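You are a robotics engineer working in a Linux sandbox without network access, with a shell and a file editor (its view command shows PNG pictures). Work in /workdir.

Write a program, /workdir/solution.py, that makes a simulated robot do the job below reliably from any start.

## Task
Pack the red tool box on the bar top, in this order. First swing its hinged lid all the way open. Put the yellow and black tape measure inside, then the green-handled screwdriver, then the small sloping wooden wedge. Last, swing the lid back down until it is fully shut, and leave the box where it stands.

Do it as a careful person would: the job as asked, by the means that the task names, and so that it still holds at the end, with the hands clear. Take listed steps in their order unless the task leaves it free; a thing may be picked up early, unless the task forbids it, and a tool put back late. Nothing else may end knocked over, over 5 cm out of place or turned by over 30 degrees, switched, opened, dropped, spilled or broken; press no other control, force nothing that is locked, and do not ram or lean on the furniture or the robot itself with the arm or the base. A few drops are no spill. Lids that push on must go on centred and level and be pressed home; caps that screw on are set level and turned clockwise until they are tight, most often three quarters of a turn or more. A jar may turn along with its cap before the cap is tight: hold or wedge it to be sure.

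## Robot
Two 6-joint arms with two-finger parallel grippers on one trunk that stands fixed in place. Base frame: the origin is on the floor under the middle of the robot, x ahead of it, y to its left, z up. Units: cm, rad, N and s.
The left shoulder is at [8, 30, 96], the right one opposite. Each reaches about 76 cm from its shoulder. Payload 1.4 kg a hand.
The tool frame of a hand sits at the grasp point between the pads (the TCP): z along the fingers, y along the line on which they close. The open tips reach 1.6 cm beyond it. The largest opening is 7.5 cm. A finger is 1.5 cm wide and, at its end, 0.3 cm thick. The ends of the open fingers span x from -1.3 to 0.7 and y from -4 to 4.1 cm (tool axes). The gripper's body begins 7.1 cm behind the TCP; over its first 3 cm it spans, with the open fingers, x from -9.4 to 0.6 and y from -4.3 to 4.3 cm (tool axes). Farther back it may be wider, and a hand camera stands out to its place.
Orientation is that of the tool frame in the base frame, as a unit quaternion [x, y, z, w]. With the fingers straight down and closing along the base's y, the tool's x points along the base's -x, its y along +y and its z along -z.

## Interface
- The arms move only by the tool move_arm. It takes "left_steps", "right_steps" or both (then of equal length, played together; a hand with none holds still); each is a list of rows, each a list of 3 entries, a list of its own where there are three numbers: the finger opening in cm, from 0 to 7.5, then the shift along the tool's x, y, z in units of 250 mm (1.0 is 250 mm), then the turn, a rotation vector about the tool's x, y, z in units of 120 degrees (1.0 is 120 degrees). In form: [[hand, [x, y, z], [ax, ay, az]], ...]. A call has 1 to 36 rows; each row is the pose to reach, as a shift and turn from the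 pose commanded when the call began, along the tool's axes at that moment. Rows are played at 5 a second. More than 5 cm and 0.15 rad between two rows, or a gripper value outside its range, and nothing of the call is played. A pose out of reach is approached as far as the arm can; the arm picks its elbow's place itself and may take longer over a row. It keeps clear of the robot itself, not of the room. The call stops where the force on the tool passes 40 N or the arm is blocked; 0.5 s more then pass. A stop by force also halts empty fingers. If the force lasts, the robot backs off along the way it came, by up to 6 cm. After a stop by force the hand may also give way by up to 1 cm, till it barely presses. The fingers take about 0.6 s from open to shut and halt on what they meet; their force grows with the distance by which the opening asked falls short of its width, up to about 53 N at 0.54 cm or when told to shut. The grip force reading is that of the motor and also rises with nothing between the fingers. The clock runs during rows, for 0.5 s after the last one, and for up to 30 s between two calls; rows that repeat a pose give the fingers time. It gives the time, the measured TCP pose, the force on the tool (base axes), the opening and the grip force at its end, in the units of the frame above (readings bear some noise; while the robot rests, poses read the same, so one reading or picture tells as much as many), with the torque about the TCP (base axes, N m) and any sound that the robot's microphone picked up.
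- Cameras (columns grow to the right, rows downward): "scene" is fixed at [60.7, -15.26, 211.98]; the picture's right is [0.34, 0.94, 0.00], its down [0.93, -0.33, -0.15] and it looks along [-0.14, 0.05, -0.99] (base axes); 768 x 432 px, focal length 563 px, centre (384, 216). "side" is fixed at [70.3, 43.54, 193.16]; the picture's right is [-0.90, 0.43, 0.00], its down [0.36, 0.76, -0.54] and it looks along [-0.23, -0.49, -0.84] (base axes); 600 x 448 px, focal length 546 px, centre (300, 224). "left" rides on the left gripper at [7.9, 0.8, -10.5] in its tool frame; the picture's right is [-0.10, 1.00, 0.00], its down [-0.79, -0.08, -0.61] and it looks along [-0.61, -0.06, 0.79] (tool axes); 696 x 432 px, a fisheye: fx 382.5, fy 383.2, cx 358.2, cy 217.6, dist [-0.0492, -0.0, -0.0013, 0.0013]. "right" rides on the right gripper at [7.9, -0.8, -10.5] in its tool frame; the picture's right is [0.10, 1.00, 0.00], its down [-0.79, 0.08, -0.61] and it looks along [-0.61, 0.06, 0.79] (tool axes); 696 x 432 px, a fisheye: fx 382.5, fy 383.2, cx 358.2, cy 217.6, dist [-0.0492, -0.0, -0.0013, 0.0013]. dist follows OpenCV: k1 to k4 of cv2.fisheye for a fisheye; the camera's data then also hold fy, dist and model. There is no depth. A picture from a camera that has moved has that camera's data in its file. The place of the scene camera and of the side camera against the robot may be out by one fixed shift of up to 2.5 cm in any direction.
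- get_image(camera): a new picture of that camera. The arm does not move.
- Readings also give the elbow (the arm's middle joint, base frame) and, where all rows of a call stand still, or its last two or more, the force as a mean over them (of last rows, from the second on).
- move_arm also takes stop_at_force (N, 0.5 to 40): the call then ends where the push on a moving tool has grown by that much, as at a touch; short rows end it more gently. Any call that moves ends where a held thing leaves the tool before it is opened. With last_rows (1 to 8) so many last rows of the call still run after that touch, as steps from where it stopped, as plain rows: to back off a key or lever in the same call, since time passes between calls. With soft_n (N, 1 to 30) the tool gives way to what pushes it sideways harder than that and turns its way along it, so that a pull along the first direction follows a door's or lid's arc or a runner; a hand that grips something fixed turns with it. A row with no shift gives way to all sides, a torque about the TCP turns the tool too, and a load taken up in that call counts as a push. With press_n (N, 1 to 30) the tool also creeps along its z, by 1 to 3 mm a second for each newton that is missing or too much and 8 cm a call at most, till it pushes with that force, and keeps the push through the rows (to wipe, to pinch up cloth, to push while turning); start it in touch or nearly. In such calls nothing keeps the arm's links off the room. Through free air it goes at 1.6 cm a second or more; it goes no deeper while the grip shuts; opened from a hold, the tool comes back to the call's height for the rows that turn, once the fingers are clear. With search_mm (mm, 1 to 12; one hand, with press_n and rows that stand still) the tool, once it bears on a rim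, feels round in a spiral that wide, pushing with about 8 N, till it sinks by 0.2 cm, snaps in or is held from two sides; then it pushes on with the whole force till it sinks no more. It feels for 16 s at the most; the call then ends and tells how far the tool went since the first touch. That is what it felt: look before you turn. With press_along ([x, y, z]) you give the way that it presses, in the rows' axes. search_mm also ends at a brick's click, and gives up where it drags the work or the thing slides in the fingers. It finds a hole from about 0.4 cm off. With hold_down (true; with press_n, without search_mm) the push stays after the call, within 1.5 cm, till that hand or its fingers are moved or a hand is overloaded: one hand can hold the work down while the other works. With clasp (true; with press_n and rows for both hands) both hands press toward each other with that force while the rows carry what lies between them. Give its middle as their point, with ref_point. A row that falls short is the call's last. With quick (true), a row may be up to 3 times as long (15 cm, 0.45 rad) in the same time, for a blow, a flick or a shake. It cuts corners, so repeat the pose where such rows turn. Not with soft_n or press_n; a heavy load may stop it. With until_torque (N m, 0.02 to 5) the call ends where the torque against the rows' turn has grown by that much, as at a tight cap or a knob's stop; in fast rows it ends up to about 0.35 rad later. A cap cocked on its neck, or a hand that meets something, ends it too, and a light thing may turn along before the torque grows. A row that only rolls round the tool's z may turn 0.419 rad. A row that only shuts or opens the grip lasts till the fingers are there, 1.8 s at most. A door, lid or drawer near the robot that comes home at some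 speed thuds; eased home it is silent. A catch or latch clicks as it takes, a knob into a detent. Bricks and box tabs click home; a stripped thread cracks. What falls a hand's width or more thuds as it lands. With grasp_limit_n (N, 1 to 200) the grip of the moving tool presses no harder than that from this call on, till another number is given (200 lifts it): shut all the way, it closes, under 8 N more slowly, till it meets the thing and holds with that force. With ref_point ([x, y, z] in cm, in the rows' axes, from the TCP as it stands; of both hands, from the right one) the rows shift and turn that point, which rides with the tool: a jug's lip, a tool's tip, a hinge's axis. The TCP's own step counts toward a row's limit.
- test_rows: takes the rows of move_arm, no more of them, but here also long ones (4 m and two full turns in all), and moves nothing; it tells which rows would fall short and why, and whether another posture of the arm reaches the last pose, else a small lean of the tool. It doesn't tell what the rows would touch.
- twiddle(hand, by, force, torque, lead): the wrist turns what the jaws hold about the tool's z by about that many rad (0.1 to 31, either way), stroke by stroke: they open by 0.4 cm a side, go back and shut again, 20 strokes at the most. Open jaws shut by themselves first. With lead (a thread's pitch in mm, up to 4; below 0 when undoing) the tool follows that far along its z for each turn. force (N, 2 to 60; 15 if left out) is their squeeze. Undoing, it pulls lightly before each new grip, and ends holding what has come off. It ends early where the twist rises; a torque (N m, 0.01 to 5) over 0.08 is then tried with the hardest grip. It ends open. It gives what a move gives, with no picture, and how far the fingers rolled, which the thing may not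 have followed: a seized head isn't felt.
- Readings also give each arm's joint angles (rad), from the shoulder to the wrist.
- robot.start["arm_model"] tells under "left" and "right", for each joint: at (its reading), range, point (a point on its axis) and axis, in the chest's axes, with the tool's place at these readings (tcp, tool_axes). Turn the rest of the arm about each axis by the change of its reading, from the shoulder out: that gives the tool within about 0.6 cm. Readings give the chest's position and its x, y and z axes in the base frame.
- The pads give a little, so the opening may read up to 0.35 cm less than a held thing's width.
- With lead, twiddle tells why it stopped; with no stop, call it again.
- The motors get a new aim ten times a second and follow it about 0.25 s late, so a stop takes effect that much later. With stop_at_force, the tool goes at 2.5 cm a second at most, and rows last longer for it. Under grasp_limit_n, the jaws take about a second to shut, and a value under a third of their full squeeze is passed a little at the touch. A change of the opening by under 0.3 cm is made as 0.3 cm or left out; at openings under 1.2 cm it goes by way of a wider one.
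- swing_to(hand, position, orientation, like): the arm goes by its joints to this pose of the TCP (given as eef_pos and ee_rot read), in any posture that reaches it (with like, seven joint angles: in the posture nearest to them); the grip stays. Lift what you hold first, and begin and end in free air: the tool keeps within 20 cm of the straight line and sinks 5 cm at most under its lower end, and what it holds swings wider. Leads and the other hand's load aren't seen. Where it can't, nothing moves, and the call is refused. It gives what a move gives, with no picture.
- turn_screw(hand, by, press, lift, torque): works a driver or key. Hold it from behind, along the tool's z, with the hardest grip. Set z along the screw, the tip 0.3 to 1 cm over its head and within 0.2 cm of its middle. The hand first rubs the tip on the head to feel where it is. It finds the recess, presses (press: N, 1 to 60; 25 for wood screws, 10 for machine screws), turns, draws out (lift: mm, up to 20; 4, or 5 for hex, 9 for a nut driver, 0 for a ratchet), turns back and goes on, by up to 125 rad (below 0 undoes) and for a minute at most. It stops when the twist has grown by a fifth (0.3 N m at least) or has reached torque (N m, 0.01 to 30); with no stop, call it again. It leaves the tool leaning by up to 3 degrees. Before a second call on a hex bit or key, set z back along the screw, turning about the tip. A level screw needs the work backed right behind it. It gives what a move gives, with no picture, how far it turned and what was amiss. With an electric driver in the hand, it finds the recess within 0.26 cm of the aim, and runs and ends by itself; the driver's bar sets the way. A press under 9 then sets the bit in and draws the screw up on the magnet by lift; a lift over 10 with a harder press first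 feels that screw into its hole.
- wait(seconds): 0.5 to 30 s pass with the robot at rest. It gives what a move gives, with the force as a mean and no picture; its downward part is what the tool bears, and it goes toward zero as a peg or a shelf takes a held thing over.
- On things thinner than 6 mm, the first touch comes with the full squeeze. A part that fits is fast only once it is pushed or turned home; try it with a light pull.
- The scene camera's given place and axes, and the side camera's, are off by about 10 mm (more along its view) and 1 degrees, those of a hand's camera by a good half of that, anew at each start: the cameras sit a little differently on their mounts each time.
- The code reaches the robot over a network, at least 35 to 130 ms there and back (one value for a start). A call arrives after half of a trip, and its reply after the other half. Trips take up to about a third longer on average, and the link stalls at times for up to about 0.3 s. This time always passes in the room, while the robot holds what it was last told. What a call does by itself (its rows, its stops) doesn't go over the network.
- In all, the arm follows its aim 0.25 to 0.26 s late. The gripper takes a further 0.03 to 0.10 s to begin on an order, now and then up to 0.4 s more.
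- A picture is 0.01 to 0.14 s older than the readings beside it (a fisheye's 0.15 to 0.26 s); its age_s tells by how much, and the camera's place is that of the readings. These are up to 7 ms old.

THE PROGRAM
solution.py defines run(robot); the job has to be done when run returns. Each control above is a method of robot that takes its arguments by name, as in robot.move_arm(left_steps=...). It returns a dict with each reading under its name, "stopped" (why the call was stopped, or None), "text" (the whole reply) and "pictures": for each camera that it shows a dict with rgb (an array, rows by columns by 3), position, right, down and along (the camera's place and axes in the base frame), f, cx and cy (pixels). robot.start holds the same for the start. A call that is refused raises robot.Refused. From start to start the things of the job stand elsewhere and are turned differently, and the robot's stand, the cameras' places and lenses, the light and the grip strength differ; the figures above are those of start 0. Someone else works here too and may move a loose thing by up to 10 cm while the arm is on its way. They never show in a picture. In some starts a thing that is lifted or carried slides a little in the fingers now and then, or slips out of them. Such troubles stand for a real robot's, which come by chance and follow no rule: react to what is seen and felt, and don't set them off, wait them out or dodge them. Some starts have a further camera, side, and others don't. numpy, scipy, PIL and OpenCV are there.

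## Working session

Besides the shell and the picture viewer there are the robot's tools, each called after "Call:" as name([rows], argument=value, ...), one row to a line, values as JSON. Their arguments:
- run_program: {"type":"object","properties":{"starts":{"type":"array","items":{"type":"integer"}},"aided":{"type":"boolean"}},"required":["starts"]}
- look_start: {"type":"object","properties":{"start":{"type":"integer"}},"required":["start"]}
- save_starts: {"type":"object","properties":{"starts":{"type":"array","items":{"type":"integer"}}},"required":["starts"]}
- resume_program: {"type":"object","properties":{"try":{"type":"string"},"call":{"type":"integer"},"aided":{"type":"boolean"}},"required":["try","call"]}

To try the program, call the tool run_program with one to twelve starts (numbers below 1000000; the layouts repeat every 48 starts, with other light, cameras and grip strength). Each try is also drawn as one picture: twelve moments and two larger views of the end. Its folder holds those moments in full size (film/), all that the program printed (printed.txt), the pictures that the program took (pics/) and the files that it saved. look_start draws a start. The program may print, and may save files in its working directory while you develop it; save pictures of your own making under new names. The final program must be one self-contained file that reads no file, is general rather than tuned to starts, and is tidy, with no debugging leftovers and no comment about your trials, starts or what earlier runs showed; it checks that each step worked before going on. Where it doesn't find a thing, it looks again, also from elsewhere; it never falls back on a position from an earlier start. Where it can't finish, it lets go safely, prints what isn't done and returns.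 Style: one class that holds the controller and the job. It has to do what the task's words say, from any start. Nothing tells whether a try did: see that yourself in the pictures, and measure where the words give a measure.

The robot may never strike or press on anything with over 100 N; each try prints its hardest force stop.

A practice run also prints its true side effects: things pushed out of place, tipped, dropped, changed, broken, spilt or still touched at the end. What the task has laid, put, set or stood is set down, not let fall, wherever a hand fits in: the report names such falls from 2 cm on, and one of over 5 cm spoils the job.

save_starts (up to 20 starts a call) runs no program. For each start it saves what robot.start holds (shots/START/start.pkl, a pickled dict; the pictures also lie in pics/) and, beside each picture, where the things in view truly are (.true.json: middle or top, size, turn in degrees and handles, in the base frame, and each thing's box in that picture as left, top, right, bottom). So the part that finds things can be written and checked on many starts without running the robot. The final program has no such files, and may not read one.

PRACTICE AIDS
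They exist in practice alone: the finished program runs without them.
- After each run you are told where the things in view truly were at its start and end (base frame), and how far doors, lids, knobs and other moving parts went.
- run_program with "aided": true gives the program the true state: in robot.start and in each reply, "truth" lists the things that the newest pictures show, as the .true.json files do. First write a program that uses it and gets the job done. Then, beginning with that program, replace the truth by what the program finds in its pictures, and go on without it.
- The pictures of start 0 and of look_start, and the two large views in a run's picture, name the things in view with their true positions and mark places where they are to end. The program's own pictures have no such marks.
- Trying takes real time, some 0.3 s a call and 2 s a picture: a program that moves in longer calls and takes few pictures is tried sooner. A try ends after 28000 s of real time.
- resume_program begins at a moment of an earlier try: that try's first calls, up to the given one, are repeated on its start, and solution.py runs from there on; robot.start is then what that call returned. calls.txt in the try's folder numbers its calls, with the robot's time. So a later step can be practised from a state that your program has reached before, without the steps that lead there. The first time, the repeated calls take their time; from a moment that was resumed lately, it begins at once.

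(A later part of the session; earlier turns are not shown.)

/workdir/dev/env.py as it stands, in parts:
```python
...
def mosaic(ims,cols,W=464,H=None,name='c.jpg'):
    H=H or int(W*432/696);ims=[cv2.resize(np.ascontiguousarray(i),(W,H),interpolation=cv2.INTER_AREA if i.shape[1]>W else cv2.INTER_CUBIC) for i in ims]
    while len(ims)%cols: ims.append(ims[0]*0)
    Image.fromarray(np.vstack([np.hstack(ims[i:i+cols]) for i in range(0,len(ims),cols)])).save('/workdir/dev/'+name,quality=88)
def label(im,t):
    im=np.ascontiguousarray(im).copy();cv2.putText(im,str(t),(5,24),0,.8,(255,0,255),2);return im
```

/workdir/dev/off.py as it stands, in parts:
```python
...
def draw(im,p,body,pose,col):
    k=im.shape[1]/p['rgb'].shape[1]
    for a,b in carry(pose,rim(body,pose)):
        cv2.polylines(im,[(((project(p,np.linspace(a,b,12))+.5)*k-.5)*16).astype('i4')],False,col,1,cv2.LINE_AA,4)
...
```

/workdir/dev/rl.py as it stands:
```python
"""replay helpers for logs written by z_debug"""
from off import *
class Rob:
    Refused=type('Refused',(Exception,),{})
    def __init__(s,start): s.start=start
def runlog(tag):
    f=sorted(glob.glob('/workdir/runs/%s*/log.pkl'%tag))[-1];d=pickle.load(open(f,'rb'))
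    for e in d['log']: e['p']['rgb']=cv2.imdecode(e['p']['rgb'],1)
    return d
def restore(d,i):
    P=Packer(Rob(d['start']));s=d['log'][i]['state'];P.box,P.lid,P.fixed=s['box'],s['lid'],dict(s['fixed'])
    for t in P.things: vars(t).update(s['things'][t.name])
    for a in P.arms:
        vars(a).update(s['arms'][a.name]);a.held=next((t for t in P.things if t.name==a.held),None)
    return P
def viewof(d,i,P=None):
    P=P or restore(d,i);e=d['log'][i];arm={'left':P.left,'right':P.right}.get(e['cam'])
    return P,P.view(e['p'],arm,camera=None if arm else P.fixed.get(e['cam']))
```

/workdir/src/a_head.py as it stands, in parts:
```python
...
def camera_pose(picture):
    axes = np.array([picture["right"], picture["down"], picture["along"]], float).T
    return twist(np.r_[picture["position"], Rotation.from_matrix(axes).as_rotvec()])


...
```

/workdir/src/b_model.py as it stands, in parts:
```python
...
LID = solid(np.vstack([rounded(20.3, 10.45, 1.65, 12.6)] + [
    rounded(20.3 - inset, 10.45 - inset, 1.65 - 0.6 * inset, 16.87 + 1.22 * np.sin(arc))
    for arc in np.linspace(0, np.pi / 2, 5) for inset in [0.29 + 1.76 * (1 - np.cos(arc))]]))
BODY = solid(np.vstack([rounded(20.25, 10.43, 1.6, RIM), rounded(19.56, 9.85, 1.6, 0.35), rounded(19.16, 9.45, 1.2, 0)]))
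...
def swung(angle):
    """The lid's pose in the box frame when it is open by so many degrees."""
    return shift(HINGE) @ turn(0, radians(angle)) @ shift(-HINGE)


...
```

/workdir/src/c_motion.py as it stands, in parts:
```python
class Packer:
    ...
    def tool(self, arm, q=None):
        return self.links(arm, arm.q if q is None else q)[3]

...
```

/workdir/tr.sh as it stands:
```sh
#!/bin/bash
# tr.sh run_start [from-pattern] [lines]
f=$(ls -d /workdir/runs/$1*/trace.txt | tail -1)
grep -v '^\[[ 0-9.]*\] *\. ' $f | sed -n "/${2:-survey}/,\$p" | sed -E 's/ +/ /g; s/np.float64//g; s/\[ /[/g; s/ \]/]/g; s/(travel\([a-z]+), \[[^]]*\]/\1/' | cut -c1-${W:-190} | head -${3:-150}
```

Call:
run_program(starts=[47,21], aided=true)

```text
start 47: the program ran to its end; ended at 501 s after 249 calls; force stops 0; side effects: none; picture: runs/019_start47/film.png
truly, at the start (base frame, cm): tool box lid middle [52.9, 5.1, 106.2], turned to -0.0 degrees (shut 0.0, open 105.0); tape measure middle [51.7, 34.9, 91.7], turned 23.0 degrees; tool box middle [53.0, 5.0, 95.6], turned -150.0 degrees; cross head screwdriver middle [49.8, -39.2, 90.8], turned -115.0 degrees; pine wedge middle [38.4, 21.3, 92.0], turned 30.0 degrees; cooler door lock middle [30.1, -27.0, 85.1], turned to 0.0 degrees (shut 90.0, open 0.0); tape measure lock middle [55.5, 37.8, 91.7], slid to 0.0 (shut 0.0, open 1.3); tape hook middle [57.0, 33.3, 91.7], slid to -0.0 (shut 0.0, open 60.0); dishwasher start button middle [30.0, 63.0, 81.9], slid to -0.0 (shut 0.0, open 0.2); plywood offcut middle [62.5, -63.8, 90.4], turned -87.0 degrees
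truly, at the end (base frame, cm): tool box lid middle [50.8, 8.0, 106.2], turned to -0.0 degrees (shut 0.0, open 105.0); tape measure middle [62.5, 14.4, 92.1], turned 11.0 degrees; tool box middle [50.8, 7.9, 95.6], turned -152.0 degrees; cross head screwdriver middle [44.3, 7.5, 91.2], turned -139.0 degrees; pine wedge middle [48.9, 3.9, 92.4], turned 2.0 degrees; cooler door lock middle [30.1, -27.0, 85.1], turned to 0.0 degrees (shut 90.0, open 0.0)
truly, parts that move: tool box lid turns from 0 (shut) to 105 (open) degrees: -0 at the start, -0 to 105 on the way, -0 at the end; cooler door lock turns from 90 (shut) to 0 (open) degrees: 0 at the start, 0 to 0 on the way, 0 at the end; tape measure lock slides from 0 (shut) to 13 (open) mm: 0 at the start, 0 to 0.3 on the way, 0 at the end; tape hook slides from 0 (shut) to 600 (open) mm: -0 at the start, -0 to -0 on the way, -0 at the end; dishwasher start button slides from 0 (shut) to 2 (open) mm: -0 at the start, -0 to -0 on the way, -0 at the end; cooler top wine rack slides from 0 (shut) to 300 (open) mm: 0 at the start, 0 to 0 on the way, 0 at the end; half driven screw slides from 0 (shut) to 16 (open) mm: 9.6 at the start, 9.6 to 9.6 on the way, 9.6 at the end; cooler fourth wine rack slides from 0 (shut) to 300 (open) mm: 0 at the start, 0 to 0 on the way, 0 at the end
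Done: the box is packed and shut.
calls 249 clock 501 cpu 90

start 21: the program ran to its end; ended at 409 s after 194 calls; force stops 0; side effects: tape was dropped, not set down; tape measure was let fall 7 cm into its place; picture: runs/019_start21/film.png
truly, at the start (base frame, cm): tool box lid middle [57.9, 7.1, 106.2], turned to -0.0 degrees (shut 0.0, open 105.0); tape measure middle [49.0, 37.9, 91.7], turned -15.0 degrees; tool box middle [58.0, 7.0, 95.6], turned -150.0 degrees; cross head screwdriver middle [42.4, -23.9, 90.8], turned 134.0 degrees; pine wedge middle [43.4, 23.3, 92.0], turned 30.0 degrees; dishwasher start button middle [35.0, 53.0, 81.9], slid to -0.0 (shut 0.0, open 0.2); tape measure lock middle [53.8, 37.9, 91.7], slid to 0.0 (shut 0.0, open 1.3); cancel button middle [35.0, 62.5, 81.5], slid to -0.0 (shut 0.0, open 0.2); rinse program button middle [35.0, 67.4, 81.5], slid to -0.0 (shut 0.0, open 0.2); cooler can door middle [37.2, -36.4, 49.4], turned to 0.0 degrees (shut 0.0, open 100.0); cooler top wine rack middle [64.4, -7.2, 71.0], slid to 0.0 (shut 0.0, open 30.0)
truly, at the end (base frame, cm): tool box lid middle [55.7, 10.1, 106.2], turned to -0.0 degrees (shut 0.0, open 105.0); tape measure middle [66.7, 17.0, 92.1], turned 36.0 degrees; tool box middle [55.8, 10.0, 95.6], turned -151.0 degrees; cross head screwdriver middle [47.7, 11.9, 91.2], turned -143.0 degrees; pine wedge middle [55.8, 7.0, 92.4], turned 5.0 degrees; cooler door lock middle [35.1, -37.0, 85.1], turned to 0.0 degrees (shut 90.0, open 0.0)
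truly, parts that move: tool box lid turns from 0 (shut) to 105 (open) degrees: -0 at the start, -0 to 105 on the way, -0 at the end; dishwasher start button slides from 0 (shut) to 2 (open) mm: -0 at the start, -0 to -0 on the way, -0 at the end; tape measure lock slides from 0 (shut) to 13 (open) mm: 0 at the start, 0 to 0 on the way, 0 at the end; cancel button slides from 0 (shut) to 2 (open) mm: -0 at the start, -0 to -0 on the way, -0 at the end; rinse program button slides from 0 (shut) to 2 (open) mm: -0 at the start, -0 to -0 on the way, -0 at the end; cooler can door turns from 0 (shut) to 100 (open) degrees: 0 at the start, 0 to 0 on the way, 0 at the end; cooler top wine rack slides from 0 (shut) to 300 (open) mm: 0 at the start, 0 to 0 on the way, 0 at the end; cooler door lock turns from 90 (shut) to 0 (open) degrees: 0 at the start, 0 to 0 on the way, 0 at the end
Done: the box is packed and shut.
calls 194 clock 409 cpu 68
```

```bash
cd /workdir && ./tr.sh 019_start47 'pack(tape' 260
```

```text
[73 150.6] > pack(tape measure)
[73 150.6] > locate(tape measure)
[74 150.6] picture 21 left
[74 150.6] = sight(view, tape measure) -> True <[50.25 35.06 92.41] z[-0. -0. 1.]> yaw 10 s0.90 | err [-1.45 0.16 0.71] 13 deg 
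[74 150.6] < locate -> None <[50.25 35.06 92.41] z[-0. -0. 1.]> yaw 10 s0.90 | err [-1.45 0.16 0.71] 13 deg 
[74 150.6] > plan(tape measure)
[74 150.6] = landings(left, tape measure, arr(22, 4, 4), 7.50, 5) -> n=110 [0. 0.01 0.01] (2s cpu)
[74 150.6] = landings(right, tape measure, arr(22, 4, 4), 7.50, 5) -> n=110 [0. 0. 0.01] 
[74 150.6] < plan -> move(left direct cost 0.3) (4s cpu)
[74 150.6] = landings(left, screwdriver, arr(20, 4, 4), 3.90, 6) -> n=120 [0.02 0.04 0.04] (2s cpu)
[74 150.6] = landings(right, screwdriver, arr(20, 4, 4), 3.90, 6) -> n=120 [0.03 0.07 0.12] 
[74 150.6] = landings(left, wedge, arr(20, 4, 4), 4.90, 6) -> n=120 [0.01 0.03 0.03] 
[74 150.6] = landings(right, wedge, arr(20, 4, 4), 4.90, 6) -> n=120 [0. 0.06 0.05] 
[74 150.6] > pick(left, tape measure, n=1 [0.22])
[75 162.9] = grip(left, 7.50) -> None miss [-0.03 -0.01 -0.12 0. -0.01 0.] w 7.50 
[76 165.5] = travel(left) -> True miss [-0.05 0.09 -0.08 0. 0. -0.] w 7.50 
[77 165.5] picture 22 left
[77 165.5] = sight(view, tape measure) -> False <[50.25 35.06 92.41] z[-0. -0. 1.]> yaw 10 s0.67 | err [-1.45 0.16 0.71] 13 deg 
[77 165.5] = confirm(left, tape measure) -> False 
[77 165.5] < pick -> False 
[77 165.5] > locate(tape measure)
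[78 165.5] picture 23 left
[78 165.5] = sight(view, tape measure) -> True <[51.09 34.82 91.7] z[0. 0.01 1.]> yaw 20 s0.98 | err [-0.61 -0.08 0.] 3 deg 
[78 165.5] < locate -> None <[51.09 34.82 91.7] z[0. 0.01 1.]> yaw 20 s0.98 | err [-0.61 -0.08 0.] 3 deg 
[78 165.5] > plan(tape measure)
[78 165.5] = landings(left, tape measure, arr(22, 4, 4), 7.50, 5) -> n=110 [0. 0. 0.01] 
[78 165.5] = landings(right, tape measure, arr(22, 4, 4), 7.50, 5) -> n=110 [0. 0.01 0.01] 
[78 165.5] < plan -> move(left direct cost 0.3) (3s cpu)
[78 165.5] = landings(left, screwdriver, arr(20, 4, 4), 3.90, 6) -> n=120 [0.01 0.03 0.04] 
[78 165.5] = landings(right, screwdriver, arr(20, 4, 4), 3.90, 6) -> n=120 [0.02 0.02 0.05] 
[78 165.5] = landings(left, wedge, arr(20, 4, 4), 4.90, 6) -> n=120 [0.02 0.02 0.01] 
[78 165.5] = landings(right, wedge, arr(20, 4, 4), 4.90, 6) -> n=120 [0.03 0.02 0.12] 
[78 165.5] > pick(left, tape measure, n=1 [0.22])
[79 177.8] = grip(left, 7.50) -> None miss [-0.11 0.17 -0.11 0. 0. -0.] w 7.50 
[80 179.6] = travel(left) -> True miss [-0.56 -0.05 -0.41 -0. -0.01 -0.01] w 7.50 
[81 179.6] picture 24 left
[81 179.6] = sight(view, tape measure) -> True <[51.18 34.84 91.71] z[0. 0. 1.]> yaw 20 s0.97 | err [-0.52 -0.06 0.01] 3 deg 
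[81 179.6] = confirm(left, tape measure) -> True 
[82 181.8] = slide(left, <[48.64 33.9 96.26] z[0.51 0.19 -0.84]>) -> True miss [-0.53 -0.08 -0.28 0. -0.02 0.] w 7.50 
[84 183.4] = settle(left, [0.25, 0.08000000000000007, 0.25], 8) -> True miss [0.24 0.05 0.07 -0.01 0.01 -0.] w 7.50 
[85 183.4] picture 25 left
[85 183.4] = sight(view, tape measure) -> True <[51.06 35.13 91.72] z[0. 0. 1.]> yaw 21 s0.97 | err [-0.64 0.23 0.02] 2 deg 
[85 183.4] = confirm(left, tape measure) -> True 
[86 184.9] = slide(left, <[48.54 34.13 96.27] z[0.51 0.2 -0.84]>) -> True miss [0.21 -0.06 0.17 0. 0.01 0.] w 7.50 
[86 184.9] = settle(left, [0.25, 0.08000000000000007, 0.25], 8) -> True miss [0.21 -0.06 0.17 0. 0.01 0.] w 7.50 
[87 184.9] picture 26 left
[87 184.9] = sight(view, tape measure) -> True <[51. 35.17 91.77] z[0.01 -0. 1.]> yaw 23 s0.98 | err [-0.7 0.27 0.07] 0 deg 
[87 184.9] = confirm(left, tape measure) -> True 
[88 188.1] = slide(left, <[50.99 35.17 92.17] z[0.5 0.22 -0.84]>, 0.90) -> True miss [0.14 -0.21 0.03 0. 0.01 0.] w 7.50 
[88 188.1] = settle(left, [0.4, 1, 0.2], 2) -> True miss [0.14 -0.21 0.03 0. 0.01 0.] w 7.50 
[89 189.6] = grip(left, 0) -> None miss [0.24 -0.11 0.04 -0. 0. 0.] w 6.98 
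[91 192.3] picture 27 left
[91 192.3] = sight_held(left) -> True w 6.98 s0.82 in_hand [0.33 -0.03 0.49 0.05 -2.55 -0.02] 
[91 192.3] < pick -> True (2s cpu)
[91 192.3] > put(left, 7.50, None, <function Packer.foresight.<locals>.rate at 0x7fd00e3d68e0>)
[91 192.3] = landings(left, tape measure, arr(1, 4, 4), 7.50, 24, None, <function Packer.foresight.<locals>.rate at 0x7fd00e3d68e0>) -> n=24 [1.27 1.33 1.33] 
[92 199.6] = travel(left, 3) -> True miss [-0.34 -0.16 -0.06 0. -0.01 -0.01] w 6.98 
[93 199.6] picture 28 left
[93 199.6] = sight_held(left) -> True w 6.98 s0.77 in_hand [0.4 -0.01 0.67 0.04 -2.5 -0.01] 
[93 199.6] > lower(left, arr(11, 6), <[0.33 -0.03 0.49] z[-0.56 0. -0.83]>)
[93 199.6] = settle(left, 0.40, 2) -> True miss [-0.34 -0.16 -0.06 0. -0.01 -0.01] w 6.98 
[95 203.6] picture 29 left
[95 203.6] = sight_held(left) -> True w 6.98 s0.50 in_hand [1.75 0.03 -2.18 0.04 -2.76 -0.05] 
[96 207.5] < lower -> False 
[96 207.5] = landings(left, tape measure, arr(1, 4, 4), 7.50, 24, None, <function Packer.foresight.<locals>.rate at 0x7fd00e3d68e0>) -> n=24 [2.69 2.71 2.07] 
[97 212.4] = travel(left, 3) -> True miss [-0.23 -0.24 0.08 -0. -0.01 -0.02] w 6.93 
[98 212.4] picture 30 left
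[98 212.4] = sight_held(left) -> True w 6.93 s0.04 in_hand [1.75 0.03 -2.18 0.04 -2.76 -0.05] 
[98 212.4] > lower(left, arr(11, 6), <[1.75 0.03 -2.18] z[-0.38 0.03 -0.93]>)
[98 212.4] = settle(left, 0.40, 2) -> True miss [-0.23 -0.24 0.08 -0. -0.01 -0.02] w 6.93 
[100 216.3] picture 31 left
[100 216.3] = sight_held(left) -> True w 6.93 s0.50 in_hand [3.22 -0.22 -4.88 0.05 -2.41 0.11] 
[101 220.2] < lower -> False 
[101 220.2] = landings(left, tape measure, arr(1, 4, 4), 7.50, 24, None, <function Packer.foresight.<locals>.rate at 0x7fd00e3d68e0>) -> n=24 [1.03 0.98 1.11] 
[102 224.6] = travel(left, 3) -> True miss [0.13 -0.06 0.54 -0.01 -0.01 -0.01] w 6.93 
[103 224.6] picture 32 left
[103 224.6] = sight_held(left) -> True w 6.93 s0.16 in_hand [3.22 -0.22 -4.88 0.05 -2.41 0.11] 
[103 224.6] > lower(left, arr(11, 6), <[3.22 -0.22 -4.88] z[-0.66 -0.09 -0.75]>)
[104 225.7] = settle(left, 0.40, 2) -> True miss [0.05 -0.28 -0.2 0.01 0. 0.] w 6.93 
[106 229.3] picture 33 left
[106 229.3] = sight_held(left) -> True w 6.93 s0.41 in_hand [3.22 -0.22 -4.88 0.05 -2.41 0.11] 
[106 229.3] = settle(left, 0.30, 3) -> True miss [-0.21 -0.29 -0.28 0. -0.01 -0.] w 6.93 
[107 232.4] = slide(left, <[64.95 11.65 91.68] z[0.71 0.14 -0.69]>, 0.70, [0. 0. 0.]) -> True miss [1.5 -0.24 1.39 0. 0.02 -0.01] w 6.93 
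[107 232.4] < lower -> True 
[107 232.4] > release(left, 7.50)
[109 235.1] = grip(left, 7.50) -> None miss [0.37 -0.08 -0.17 0. 0.01 0.01] w 7.50 
[109 235.1] < release -> None 
[110 239.3] < put -> True (10s cpu)
[110 239.3] > locate(tape measure)
[111 239.3] picture 34 left
[111 239.3] = sight(view, tape measure) -> False <[59.25 10.55 94.61] z[-0.09 -0.12 0.99]> yaw 11 s0.67 | err [-5.55 -0.85 2.51] 9 deg 
[111 239.3] = shows_inside(view, tape measure) -> False 
[112 243.6] = travel(left) -> True miss [0.04 0.03 0.29 0.01 0.02 -0.01] w 7.50 
[113 243.6] picture 35 left
[113 243.6] = sight(view, tape measure) -> False <[59.25 10.55 94.61] z[-0.09 -0.12 0.99]> yaw 11 s0.67 | err [-5.55 -0.85 2.51] 9 deg 
[113 243.6] = shows_inside(view, tape measure) -> False 
[114 243.6] picture 36 right
[114 243.6] = sight(view, tape measure) -> False <[59.25 10.55 94.61] z[-0.09 -0.12 0.99]> yaw 11 s0.67 | err [-5.55 -0.85 2.51] 9 deg (2s cpu)
[114 243.6] = shows_inside(view, tape measure) -> True 
[114 243.6] < locate -> None <[59.25 10.55 94.61] z[-0.09 -0.12 0.99]> yaw 11 s0.67 | err [-5.55 -0.85 2.51] 9 deg (3s cpu)
[114 243.6] < pack -> None (37s cpu)
[114 243.6] > clear()
[114 243.6] < clear -> None 
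[114 243.6] > pack(screwdriver)
[114 243.6] > locate(screwdriver)
[115 243.6] picture 37 right
[115 243.6] = sight(view, screwdriver) -> True <[51.26 -36.33 90.48] z[0. -0. 1.]> yaw -114 s1.21 | err [0.03 -0.21 -0.32] 1 deg 
[115 243.6] < locate -> None <[51.26 -36.33 90.48] z[0. -0. 1.]> yaw -114 s1.21 | err [0.03 -0.21 -0.32] 1 deg 
[115 243.6] > plan(screwdriver)
[115 243.6] = landings(left, screwdriver, arr(22, 4, 4), 3.90, 5) -> n=110 [0. 0.01 0.02] (3s cpu)
[115 243.6] = landings(right, screwdriver, arr(22, 4, 4), 3.90, 5) -> n=110 [0. 0.01 0.02] (2s cpu)
[115 243.6] < plan -> move(right direct cost 0.3) (5s cpu)
[115 243.6] = landings(left, wedge, arr(20, 4, 4), 4.90, 6) -> n=120 [0.09 0.14 0.14] (3s cpu)
[115 243.6] = landings(right, wedge, arr(20, 4, 4), 4.90, 6) -> n=120 [0.02 0.12 0.14] (2s cpu)
[115 243.6] > pick(right, screwdriver, n=1 [0.25])
[116 257.5] = grip(right, 4.90) -> None miss [-0.01 0.13 -0.11 -0. -0.01 -0.] w 4.90 
[117 260.7] = travel(right) -> True miss [-0.08 0.34 -0.08 -0. -0. 0.] w 4.90 
[118 260.7] picture 38 right
[118 260.7] = sight(view, screwdriver) -> True <[50.92 -36.48 90.86] z[-0. 0. 1.]> yaw -115 s1.01 | err [-0.32 -0.36 0.06] 0 deg 
[118 260.7] = confirm(right, screwdriver) -> True 
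[119 261.9] = slide(right, <[51.11 -36.04 94.5] z[0.24 0.49 -0.84]>) -> True miss [-0.22 0.11 -0.36 0.01 -0. -0.] w 4.90 
[120 262.7] = settle(right, [0.25, 0.3, 0.25], 8) -> True miss [-0.02 0.04 -0.03 0. -0. 0.] w 4.90 
[121 262.7] picture 39 right
[121 262.7] = sight(view, screwdriver) -> True <[50.91 -36.3 91.07] z[0. 0. 1.]> yaw -116 s0.98 | err [-0.33 -0.18 0.27] 1 deg 
[121 262.7] = confirm(right, screwdriver) -> True 
[122 265.0] = slide(right, <[51.94 -34.14 91.74] z[0.24 0.49 -0.84]>, 0.90) -> True miss [0.22 0.07 0.48 -0.01 0. 0.01] w 4.90 
[123 265.8] = settle(right, [0.4, 1, 0.2], 2) -> True miss [-0.01 -0.03 -0.05 -0. -0. -0.] w 4.90 
[124 267.4] = grip(right, 0) -> None miss [-0.13 -0.07 -0.19 -0. -0. -0.] w 2.49 
[126 270.0] picture 40 right
[126 270.0] = sight_held(right) -> True w 2.49 s0.64 in_hand [2.42 -0.01 -0.57 2.88 -0.02 -1.18] 
[126 270.0] < pick -> True 
[126 270.0] > put(right, 3.90, None, <function Packer.foresight.<locals>.rate at 0x7fd023f03c40>)
[126 270.0] = landings(right, screwdriver, arr(1, 4, 4), 3.90, 24, None, <function Packer.foresight.<locals>.rate at 0x7fd023f03c40>) -> n=24 [0.2 0.27 0.17] 
[127 279.9] = travel(right, 3) -> True miss [-0.52 -0.09 -0.18 0. -0.01 -0.01] w 2.49 
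[128 279.9] picture 41 right
[128 279.9] = sight_held(right) -> True w 2.49 s0.62 in_hand [2.48 -0.01 -0.71 2.84 -0.02 -1.28] 
[128 279.9] > lower(right, arr(11, 6), <[2.42 -0.01 -0.57] z[-0.7 -0.02 -0.71]>)
[130 281.6] = settle(right, 0.40, 2) -> False miss [0.12 -0.03 0.09 -0. -0. 0.] w 2.49 
[132 285.2] picture 42 right
[132 285.2] = sight_held(right) -> True w 2.49 s0.59 in_hand [2.48 -0.01 -0.71 2.84 -0.02 -1.28] 
[132 285.2] = settle(right, 0.30, 3) -> True miss [0.08 -0.06 -0.24 -0. -0. -0.] w 2.49 
[133 287.8] = slide(right, <[50.27 7.97 92.84] z[0.43 0.59 -0.69]>, 0.70, [0. 0. 0.]) -> True miss [0.01 0.33 -0. -0.01 -0.01 0.] w 2.48 
[133 287.8] < lower -> True 
[133 287.8] > release(right, 3.90)
[135 290.9] = grip(right, 3.90) -> None miss [0.02 0.11 -0.18 -0.01 -0. -0.] w 3.89 
[135 290.9] < release -> None 
[136 294.8] < put -> True (2s cpu)
[136 294.8] > locate(screwdriver)
[137 294.8] picture 43 left
[137 294.8] = sight(view, screwdriver) -> False <[48.73 6.33 91.55] z[0.17 -0.1 0.98]> yaw -134 s0.80 | err [-0.56 0.02 0.35] 12 deg 
[137 294.8] = shows_inside(view, screwdriver) -> False 
[138 294.8] picture 44 left
[138 294.8] = sight(view, screwdriver) -> False <[48.73 6.33 91.55] z[0.17 -0.1 0.98]> yaw -134 s0.80 | err [-0.56 0.02 0.35] 12 deg 
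[138 294.8] = shows_inside(view, screwdriver) -> False 
[139 299.4] = travel(right) -> True miss [0.14 0.13 0.44 -0.01 0.01 -0.] w 3.89 
[140 300.8] = grip(right, 7.50) -> None miss [-0.14 0.14 0.25 -0.01 0. -0.] w 7.49 
[141 300.8] picture 45 right
[141 300.8] = sight(view, screwdriver) -> False <[48.73 6.33 91.55] z[0.17 -0.1 0.98]> yaw -134 s0.80 | err [-0.56 0.02 0.35] 12 deg 
[141 300.8] = shows_inside(view, screwdriver) -> False 
[142 300.8] picture 46 scene
[142 300.8] = sight(view, screwdriver) -> False <[48.73 6.33 91.55] z[0.17 -0.1 0.98]> yaw -134 s0.80 | err [-0.56 0.02 0.35] 12 deg 
[142 300.8] = shows_inside(view, screwdriver) -> False 
[143 300.8] picture 47 side
[143 300.8] = sight(view, screwdriver) -> False <[48.73 6.33 91.55] z[0.17 -0.1 0.98]> yaw -134 s0.80 | err [-0.56 0.02 0.35] 12 deg 
[143 300.8] = shows_inside(view, screwdriver) -> True 
[143 300.8] < locate -> None <[48.73 6.33 91.55] z[0.17 -0.1 0.98]> yaw -134 s0.80 | err [-0.56 0.02 0.35] 12 deg 
[143 300.8] < pack -> None (14s cpu)
[143 300.8] > clear()
[143 300.8] < clear -> None 
[143 300.8] > pack(wedge)
[143 300.8] > locate(wedge)
[144 300.8] picture 48 left
[144 300.8] = sight(view, wedge) -> True <[39.77 22.12 90.9] z[-0. -0. 1.]> yaw 30 s1.12 | err [-0.21 -0.1 -0.27] 0 deg 
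[144 300.8] < locate -> None <[39.77 22.12 90.9] z[-0. -0. 1.]> yaw 30 s1.12 | err [-0.21 -0.1 -0.27] 0 deg 
[144 300.8] > plan(wedge)
[144 300.8] = landings(left, wedge, arr(22, 4, 4), 4.90, 5) -> n=110 [0. 0. 0.02] 
[144 300.8] = landings(right, wedge, arr(22, 4, 4), 4.90, 5) -> n=110 [0.01 0.09 0.17] 
[144 300.8] < plan -> move(left direct cost 0.5) (3s cpu)
[144 300.8] > pick(left, wedge, n=1 [0.32])
[145 306.3] = grip(left, 5.90) -> None miss [-0.3 0.06 0.31 0. 0.01 -0.] w 5.90 
[146 309.5] = travel(left) -> True miss [-0.17 0.26 -0.16 0. -0. 0.] w 5.90 
[147 309.5] picture 49 left
[147 309.5] = sight(view, wedge) -> True <[39.6 22.3 91.19] z[0. 0. 1.]> yaw 30 s1.08 | err [-0.38 0.09 0.02] 1 deg 
[147 309.5] = confirm(left, wedge) -> True 
[148 311.4] = slide(left, <[36.09 20.32 96.83] z[0.55 0.31 -0.78]>) -> True miss [-0.05 0.29 -0.09 0.01 -0. -0.] w 5.90 
[148 311.4] = settle(left, [0.25, 0.3, 0.25], 8) -> True miss [-0.05 0.29 -0.09 0.01 -0. -0.] w 5.90 
[149 311.4] picture 50 left
[149 311.4] = sight(view, wedge) -> True <[39.63 22.49 91.22] z[0. 0. 1.]> yaw 30 s1.08 | err [-0.36 0.28 0.05] 0 deg 
[149 311.4] = confirm(left, wedge) -> True 
[150 312.6] = slide(left, <[36.11 20.5 96.87] z[0.55 0.31 -0.78]>) -> True miss [0.02 0.15 -0.02 -0. -0. 0.01] w 5.90 
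[150 312.6] = settle(left, [0.25, 0.3, 0.25], 8) -> True miss [0.02 0.15 -0.02 -0. -0. 0.01] w 5.90 
[151 312.6] picture 51 left
[151 312.6] = sight(view, wedge) -> True <[39.49 22.44 91.25] z[-0. -0. 1.]> yaw 30 s1.08 | err [-0.49 0.23 0.08] 0 deg 
[151 312.6] = confirm(left, wedge) -> True 
[152 315.7] = slide(left, <[39.78 22.61 91.51] z[0.55 0.32 -0.77]>, 0.90) -> True miss [-0.14 -0. 0.02 0. -0.01 -0.] w 5.90 
[152 315.7] = settle(left, [0.4, 1, 0.2], 2) -> True miss [-0.14 -0. 0.02 0. -0.01 -0.] w 5.90 
[153 317.3] = grip(left, 0) -> None miss [-0.14 -0. 0.02 0. -0.01 -0.] w 3.50 
[155 320.0] picture 52 left
[155 320.0] = sight_held(left) -> True w 3.50 s0.75 in_hand [0.6 -0.04 0.27 0.01 -2.5 0.02] 
[155 320.0] < pick -> True 
[155 320.0] > put(left, 4.90, None, <function Packer.foresight.<locals>.rate at 0x7fd023f03c40>)
[155 320.0] = landings(left, wedge, arr(1, 4, 4), 4.90, 24, None, <function Packer.foresight.<locals>.rate at 0x7fd023f03c40>) -> n=24 [0. 0.01 0.02] 
[156 325.6] = travel(left, 3) -> True miss [0.16 0.17 -0.02 -0. 0. 0.] w 3.50 
[157 325.6] picture 53 left
[157 325.6] = sight_held(left) -> True w 3.50 s0.69 in_hand [5.36 0.01 -0.76 -0. -2.51 0.04] 
[157 325.6] > lower(left, arr(11, 6), <[0.6 -0.04 0.27] z[-0.59 -0.02 -0.8]>)
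[157 325.6] < lower -> False 
[157 325.6] = landings(left, wedge, arr(1, 4, 4), 4.90, 24, None, <function Packer.foresight.<locals>.rate at 0x7fd023f03c40>) -> n=24 [0.3 0.31 0.33] 
[158 328.9] = travel(left, 3) -> True miss [0.02 0.61 0.22 -0.01 0.01 0.01] w 3.50 
[159 328.9] picture 54 left
[159 328.9] = sight_held(left) -> True w 3.50 s0.69 in_hand [4.65 0.05 -0.72 -0.01 -2.54 0.09] 
[159 328.9] > lower(left, arr(11, 6), <[5.36 0.01 -0.76] z[-0.59 -0.03 -0.81]>)
[160 329.9] = settle(left, 0.40, 2) -> True miss [0.08 -0.26 0.1 0.01 -0. -0.] w 3.50 
[162 333.4] picture 55 left
[162 333.4] = sight_held(left) -> True w 3.50 s0.70 in_hand [4. 0.07 -0.59 -0.01 -2.52 0.11] 
[163 337.3] < lower -> False 
[163 337.3] = landings(left, wedge, arr(1, 4, 4), 4.90, 24, None, <function Packer.foresight.<locals>.rate at 0x7fd023f03c40>) -> n=24 [0.08 0.1 0.11] 
[164 341.0] = travel(left, 3) -> True miss [0.08 -0.4 0.1 0.01 -0. -0.01] w 3.50 
[165 341.0] picture 56 left
[165 341.0] = sight_held(left) -> True w 3.50 s0.65 in_hand [5.21 0.04 -0.76 -0. -2.5 0.07] 
[165 341.0] > lower(left, arr(11, 6), <[4. 0.07 -0.59] z[-0.58 -0.08 -0.81]>)
[165 341.0] < lower -> False 
[165 341.0] = landings(left, wedge, arr(1, 4, 4), 4.90, 24, None, <function Packer.foresight.<locals>.rate at 0x7fd023f03c40>) -> n=24 [0.17 0.19 0.21] 
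[166 345.0] = travel(left, 3) -> True miss [0.18 -0.29 0.02 -0. 0. -0.] w 3.50 
[167 345.0] picture 57 left
[167 345.0] = sight_held(left) -> True w 3.50 s0.67 in_hand [3.93 0.1 -0.64 -0.01 -2.52 0.15] 
[167 345.0] > lower(left, arr(11, 6), <[5.21 0.04 -0.76] z[-0.6 -0.05 -0.8]>)
[167 345.0] < lower -> False 
[167 345.0] = landings(left, wedge, arr(1, 4, 4), 4.90, 24, None, <function Packer.foresight.<locals>.rate at 0x7fd023f03c40>) -> n=24 [0. 0. 0.01] 
[168 349.5] = travel(left, 3) -> True miss [0.63 -0.06 0.23 0. 0.01 -0.] w 3.50 
[169 349.5] picture 58 left
[169 349.5] = sight_held(left) -> True w 3.50 s0.67 in_hand [6.02 0.08 -0.98 -0.01 -2.5 0.12] 
[169 349.5] > lower(left, arr(11, 6), <[3.93 0.1 -0.64] z[-0.58 -0.1 -0.81]>)
[169 349.5] < lower -> False 
[169 349.5] < put -> False (7s cpu)
[169 349.5] > put(left, 4.90, <[39.77 22.12 89.5] z[0. 0. 1.]>)
[169 349.5] = landings(left, wedge, arr(1, 4, 4), 4.90, 24, <[39.77 22.12 89.5] z[0. 0. 1.]>, None) -> n=24 [0.02 0.02 0.03] 
[170 354.5] = travel(left, 3) -> True miss [0.09 -0.27 -0.11 0.01 -0. -0.01] w 3.50 
[171 354.5] picture 59 left
[171 354.5] = sight_held(left) -> True w 3.50 s0.68 in_hand [4.06 0.09 -0.61 -0.01 -2.52 0.13] 
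[171 354.5] > lower(left, arr(11, 6), <[6.02 0.08 -0.98] z[-0.59 -0.08 -0.8]>)
[171 354.5] < lower -> False 
[171 354.5] = landings(left, wedge, arr(1, 4, 4), 4.90, 24, <[39.77 22.12 89.5] z[0. 0. 1.]>, None) -> n=24 [0.01 0.02 0.03] 
[172 356.4] = travel(left, 3) -> True miss [0.2 -0.5 -0.28 0.02 0. -0.01] w 3.50 
[173 356.4] picture 60 left
[173 356.4] = sight_held(left) -> True w 3.50 s0.65 in_hand [4. 0.1 -0.62 -0.01 -2.51 0.14] 
[173 356.4] > lower(left, arr(11, 6), <[4.06 0.09 -0.61] z[-0.58 -0.09 -0.81]>)
[174 357.3] = settle(left, 0.40, 2) -> True miss [0.13 -0.03 0.05 -0.01 -0. 0.] w 3.50 
[176 359.5] picture 61 left
[176 359.5] = sight_held(left) -> True w 3.50 s0.65 in_hand [3.95 0.09 -0.54 -0.01 -2.51 0.15] 
[176 359.5] = settle(left, 0.30, 3) -> True miss [-0.06 0.16 0.17 -0.01 -0.01 -0.] w 3.50 
[177 361.4] = slide(left, <[42.98 23.89 92.88] z[0.55 0.21 -0.81]>, 0.70, [0. 0. 0.]) -> True miss [-0.35 0.01 0.03 -0. -0.02 -0.] w 3.50 
[177 361.4] < lower -> True 
[177 361.4] > release(left, 4.90)
[179 364.4] = grip(left, 4.90) -> None miss [-0.31 0.04 0.03 -0. -0.02 -0.] w 4.90 
[179 364.4] < release -> None 
[180 366.7] < put -> True 
[180 366.7] > locate(wedge)
[181 366.7] picture 62 left
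[181 366.7] = sight(view, wedge) -> False <[39.6 22.03 90.91] z[0.03 -0. 1.]> yaw 30 s0.82 | err [-3.52 -1.13 -0.26] 2 deg 
```

View /workdir/runs/019_start47/film.png

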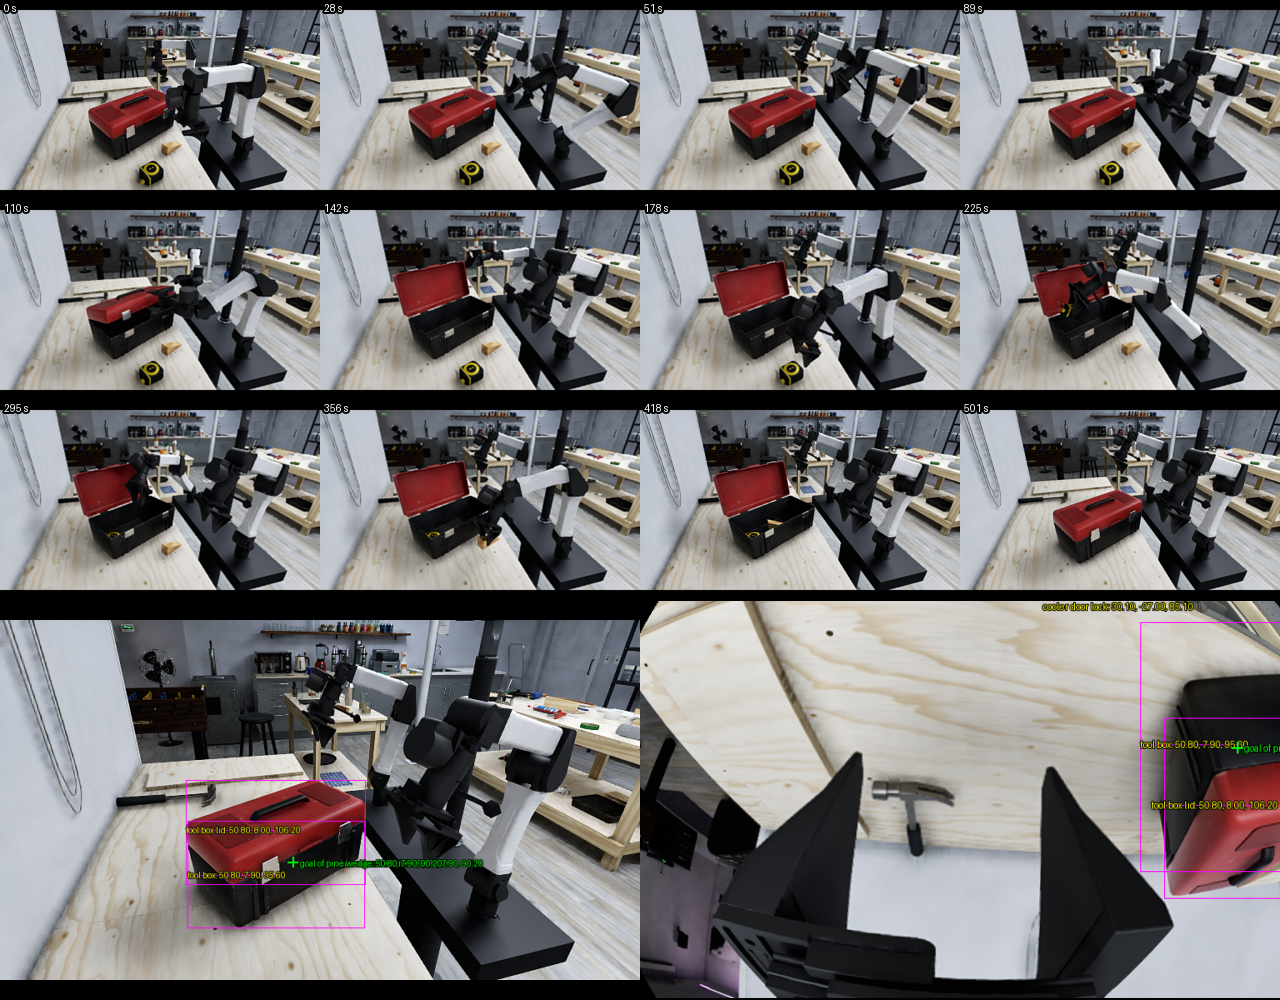

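```bash
cd /workdir && cat > dev/v1.py <<'EOF'
from rl import *
# v1.py tag i j k ... : pictures with the state after (next log entry) drawn
d=runlog(sys.argv[1]);ims=[]
for i in map(int,sys.argv[2:]):
    P=restore(d,i);e=d['log'][i];Q=restore(d,min(i+1,len(d['log'])-1));arm={'left':P.left,'right':P.right}.get(e['cam'])
    im=(255*(e['p']['rgb']/255.)**float(os.environ.get('G',.7))).astype('u1').copy()
    cam=P.tool(arm)@arm.mount if arm else P.fixed[e['cam']] if P.fixed[e['cam']] is not None else camera_pose(e['p'])
    for t,t2 in zip(P.things,Q.things):
        if arm and arm.held is t:
            draw(im,e['p'],t.bright[0],inv(arm.mount)@t.in_hand,(0,255,255));draw(im,e['p'],t.bright[0],inv(arm.mount)@t2.in_hand,(255,0,255))
        elif t.pose is not None and os.environ.get('ALL'):
            draw(im,e['p'],t.bright[0],inv(cam)@t.pose,(0,255,255))
    if os.environ.get('BOX'):
        draw(im,e['p'],BODY,inv(cam)@P.box,(0,255,0));draw(im,e['p'],LID,inv(cam)@P.box@swung(P.lid),(0,255,0))
    ims.append(label(im,i))
mosaic(ims,int(os.environ.get('C',3)),int(os.environ.get('W',520)))
EOF
cd dev && python v1.py 019_start47 27 28 29 30 33 34 40 41 42 52 53 55; cd ..; ./tr.sh 019_start47 '> shut_lid' 80
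```

```text
[211 416.2] > shut_lid()
[211 416.2] > check_box()
[211 416.2] > inspect(left, arr(18, 3), 54.47, 10)
[212 421.0] = travel(left) -> True miss [-0.16 0.21 0.03 -0. -0. -0.01] w 7.50 
[213 421.0] picture 74 left
[213 421.0] < inspect -> view 
[213 421.0] = follow_box(view, [1, 35, 70, 105]) -> True box [53.32 4.25 89.66] 29.6 lid 51.3 | true [53.3, 4.6, 95.6] -150.0 lid 105.0 
[214 423.8] = travel(left) -> True miss [-0.27 0.02 -0.32 0. -0.01 0.] w 7.50 
[214 423.8] < check_box -> None box [53.32 4.25 89.66] 29.6 lid 51.3 | true [53.3, 4.6, 95.6] -150.0 lid 105.0 
[214 423.8] = choose_seat() -> <[-20.3 5.4 15.35] z[1. 0. 0.]> 
[215 428.1] = travel(right) -> True miss [0.01 -0.03 -0.11 0. -0.01 -0.] w 7.49 
[215 428.1] > enter_cage(<[-20.3 5.4 15.35] z[1. 0. 0.]>)
[216 428.1] picture 75 right
[216 428.1] = follow_box(view, [(51.271767934172246), 1]) -> False box [53.32 4.25 89.66] 29.6 lid 51.3 | true [53.3, 4.6, 95.6] -150.0 lid 105.0 
[216 428.1] < enter_cage -> False 
[217 432.4] = travel(right) -> True miss [0.05 0.17 -0.22 0. -0.01 -0.] w 7.49 
[217 432.4] > check_box()
[217 432.4] > inspect(left, arr(18, 3), 53.58, 10)
[218 435.0] = travel(left) -> True miss [-0.03 0.21 0.03 0. 0.01 -0.01] w 7.50 
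[219 435.0] picture 76 left
[219 435.0] < inspect -> view 
[219 435.0] = follow_box(view, [1, 35, 70, 105]) -> True box [53.34 4.58 89.66] 28.4 lid 104.9 | true [53.3, 4.6, 95.6] -150.0 lid 105.0 
[220 437.9] = travel(left) -> True miss [-0.06 0.04 -0.17 0. -0.01 0.] w 7.50 
[220 437.9] < check_box -> None box [53.34 4.58 89.66] 28.4 lid 104.9 | true [53.3, 4.6, 95.6] -150.0 lid 105.0 
[220 437.9] = choose_seat() -> <[-20.3 5.4 15.35] z[1. 0. 0.]> 
[221 441.9] = travel(right) -> True miss [0.02 -0.04 -0.14 0. -0.01 -0.] w 7.49 
[221 441.9] > enter_cage(<[-20.3 5.4 15.35] z[1. 0. 0.]>)
[222 441.9] picture 77 right
[222 441.9] = follow_box(view, [(104.94014006371074), 1]) -> True box [53.3 4.45 89.45] 28.8 lid 104.6 | true [53.3, 4.6, 95.6] -150.0 lid 105.0 
[223 443.1] = slide(right, <[40.45 -22.56 116.61] z[0.88 0.48 -0.]>) -> True miss [-0.19 0.08 -0.3 0.01 -0.01 -0.] w 7.49 
[224 443.9] = settle(right, 0.25) -> True miss [0.05 0.09 0.1 -0.01 -0. -0.] w 7.49 
[225 443.9] picture 78 right
[225 443.9] = follow_box(view, [(104.59038022817847), 1]) -> True box [53.19 4.21 89.46] 29.0 lid 104.5 | true [53.3, 4.6, 95.6] -150.0 lid 105.0 
[226 445.0] = slide(right, <[40.42 -22.83 116.64] z[0.87 0.48 -0.]>) -> True miss [-0.23 0.07 -0.05 -0. -0.01 -0.] w 7.49 
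[226 445.0] = settle(right, 0.25) -> True miss [-0.23 0.07 -0.05 -0. -0.01 -0.] w 7.49 
[227 447.4] = slide(right, <[45.67 -19.92 116.63] z[0.87 0.48 -0.]>, 1.20) -> True miss [-0.42 0.18 0.03 -0.01 -0.01 -0.01] w 7.49 
[229 450.7] = grip(right, 6.50) -> None miss [-0.38 0.14 0.03 -0. -0.01 -0.01] w 6.49 
[229 450.7] < enter_cage -> True 
[230 456.9] = swing_cage(<[-20.3 5.4 15.35] z[1. 0. 0.]>, 104.46, 16) -> True box [53.19 4.21 89.46] 29.0 lid 16.0 | true [53.3, 4.6, 95.6] -150.0 lid 18.1 
[230 456.9] = choose_facing() -> <[0. 0. 0.] z[0. -1. -0.03]> 
[230 456.9] > lift_lip(<[0. 0. 0.] z[0. -1. -0.03]>, 19)
[231 462.1] = travel(left) -> True miss [-0.06 0.04 -0.03 -0. 0. 0.] w 7.50 
[232 462.1] picture 79 left
[232 462.1] = follow_box(view) -> True box [53.4 4.87 89.61] 28.8 lid 18.4 | true [53.3, 4.6, 95.6] -150.0 lid 17.9 
[233 464.5] = slide(left, <[47.45 14.9 111.4] z[0.48 -0.88 -0.03]>, 1.00) -> True miss [-0.06 0.05 0.04 -0. -0. -0.] w 7.50 
[233 464.5] = settle(left, 0.50) -> True miss [-0.06 0.05 0.04 -0. -0. -0.] w 7.50 
[234 466.0] = slide(left, <[48.03 13.85 111.41] z[0.48 -0.88 -0.03]>, 1.00) -> True miss [-0.06 0.3 0.03 -0. -0. 0.] w 7.50 
[234 466.0] = settle(left, 0.50) -> True miss [-0.06 0.3 0.03 -0. -0. 0.] w 7.50 
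[235 467.0] = slide(left, <[48.32 13.32 111.41] z[0.48 -0.88 -0.03]>, 1.00) -> True miss [-0.04 0.15 -0.06 0. -0. -0.] w 7.50 
[235 467.0] = settle(left, 0.50) -> True miss [-0.04 0.15 -0.06 0. -0. -0.] w 7.50 
[236 469.6] = swing_hook(<[0. 0. 0.] z[0. -1. -0.03]>, 18.38, 19) -> True box [53.4 4.87 89.61] 28.8 lid 19.0 | true [53.3, 4.6, 95.6] -150.0 lid 20.3 
[236 469.6] < lift_lip -> True 
[236 469.6] > leave_cage(<[-20.3 5.4 15.35] z[1. 0. 0.]>)
[238 472.5] = grip(right, 7.50) -> None miss [0.04 0.56 -0.16 -0.01 -0. -0.] w 7.50 
[239 472.5] picture 80 right
[239 472.5] = follow_box(view) -> True box [53.03 4.62 89.54] 29.2 lid 20.6 | true [53.3, 4.6, 95.6] -150.0 lid 20.1 
[240 474.5] = slide(right, <[35.55 -1.6 110.37] z[0.87 0.49 -0.]>, 1.20) -> True miss [-0.04 0.05 0.08 0. -0. 0.] w 7.50 
[241 477.0] = slide(right, <[29.44 -5.02 110.38] z[0.87 0.49 -0.]>, 1.20) -> True miss [-0.04 0.37 0.16 -0.01 0. -0.01] w 7.50 
[242 482.3] = travel(right) -> True miss [-0.26 0.03 -0.04 0. -0.01 -0.] w 7.50 
[242 482.3] < leave_cage -> None 
[242 482.3] > leave_lip(<[0. 0. 0.] z[0. -1. -0.03]>)
[243 485.7] = swing_hook(<[0. 0. 0.] z[0. -1. -0.03]>, 20.58, 0) -> True box [53.03 4.62 89.54] 29.2 lid 0.0 | true [53.3, 4.6, 95.6] -150.0 lid 3.9 
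[244 487.9] = slide(left, <[47.13 14.78 104.58] z[0.49 -0.87 -0.05]>, 1.20, [0. 0. 0.]) -> True miss [0.02 -1.53 0.06 0.04 0.01 -0.05] w 7.48 
[245 490.0] !! move_arm None ['heard: click']
[245 490.0] = slide(left, <[44.69 19.14 104.64] z[0.49 -0.87 -0.05]>, 1.20, [0. 0. 0.]) -> True miss [0.38 -1.52 -0.48 0.03 0.03 -0.06] w 7.48 
[246 495.2] = travel(left) -> True miss [-0.18 -0.08 0.14 0.01 0. 0.] w 7.50 
[246 495.2] < leave_lip -> None 
[246 495.2] > check_box()
[246 495.2] > inspect(left, arr(18, 3), 49.99, 10)
[247 497.8] = travel(left) -> True miss [0.02 0.2 0.19 0. 0.01 0.] w 7.50 
[248 497.8] picture 81 left
[248 497.8] < inspect -> view 
[248 497.8] = follow_box(view, [1, 35, 70, 105]) -> True box [52.36 4.73 89.27] 28.4 lid -2.9 | true [50.8, 7.9, 95.6] -152.0 lid -0.0 
[249 500.6] = travel(left) -> True miss [0.09 -0.09 -0.19 0. -0.01 0.01] w 7.50 
[249 500.6] < check_box -> None box [52.36 4.73 89.27] 28.4 lid -2.9 | true [50.8, 7.9, 95.6] -152.0 lid -0.0 
[249 500.6] < shut_lid -> None (3s cpu)
[249 500.6] > clear()
[249 500.6] < clear -> None 
```

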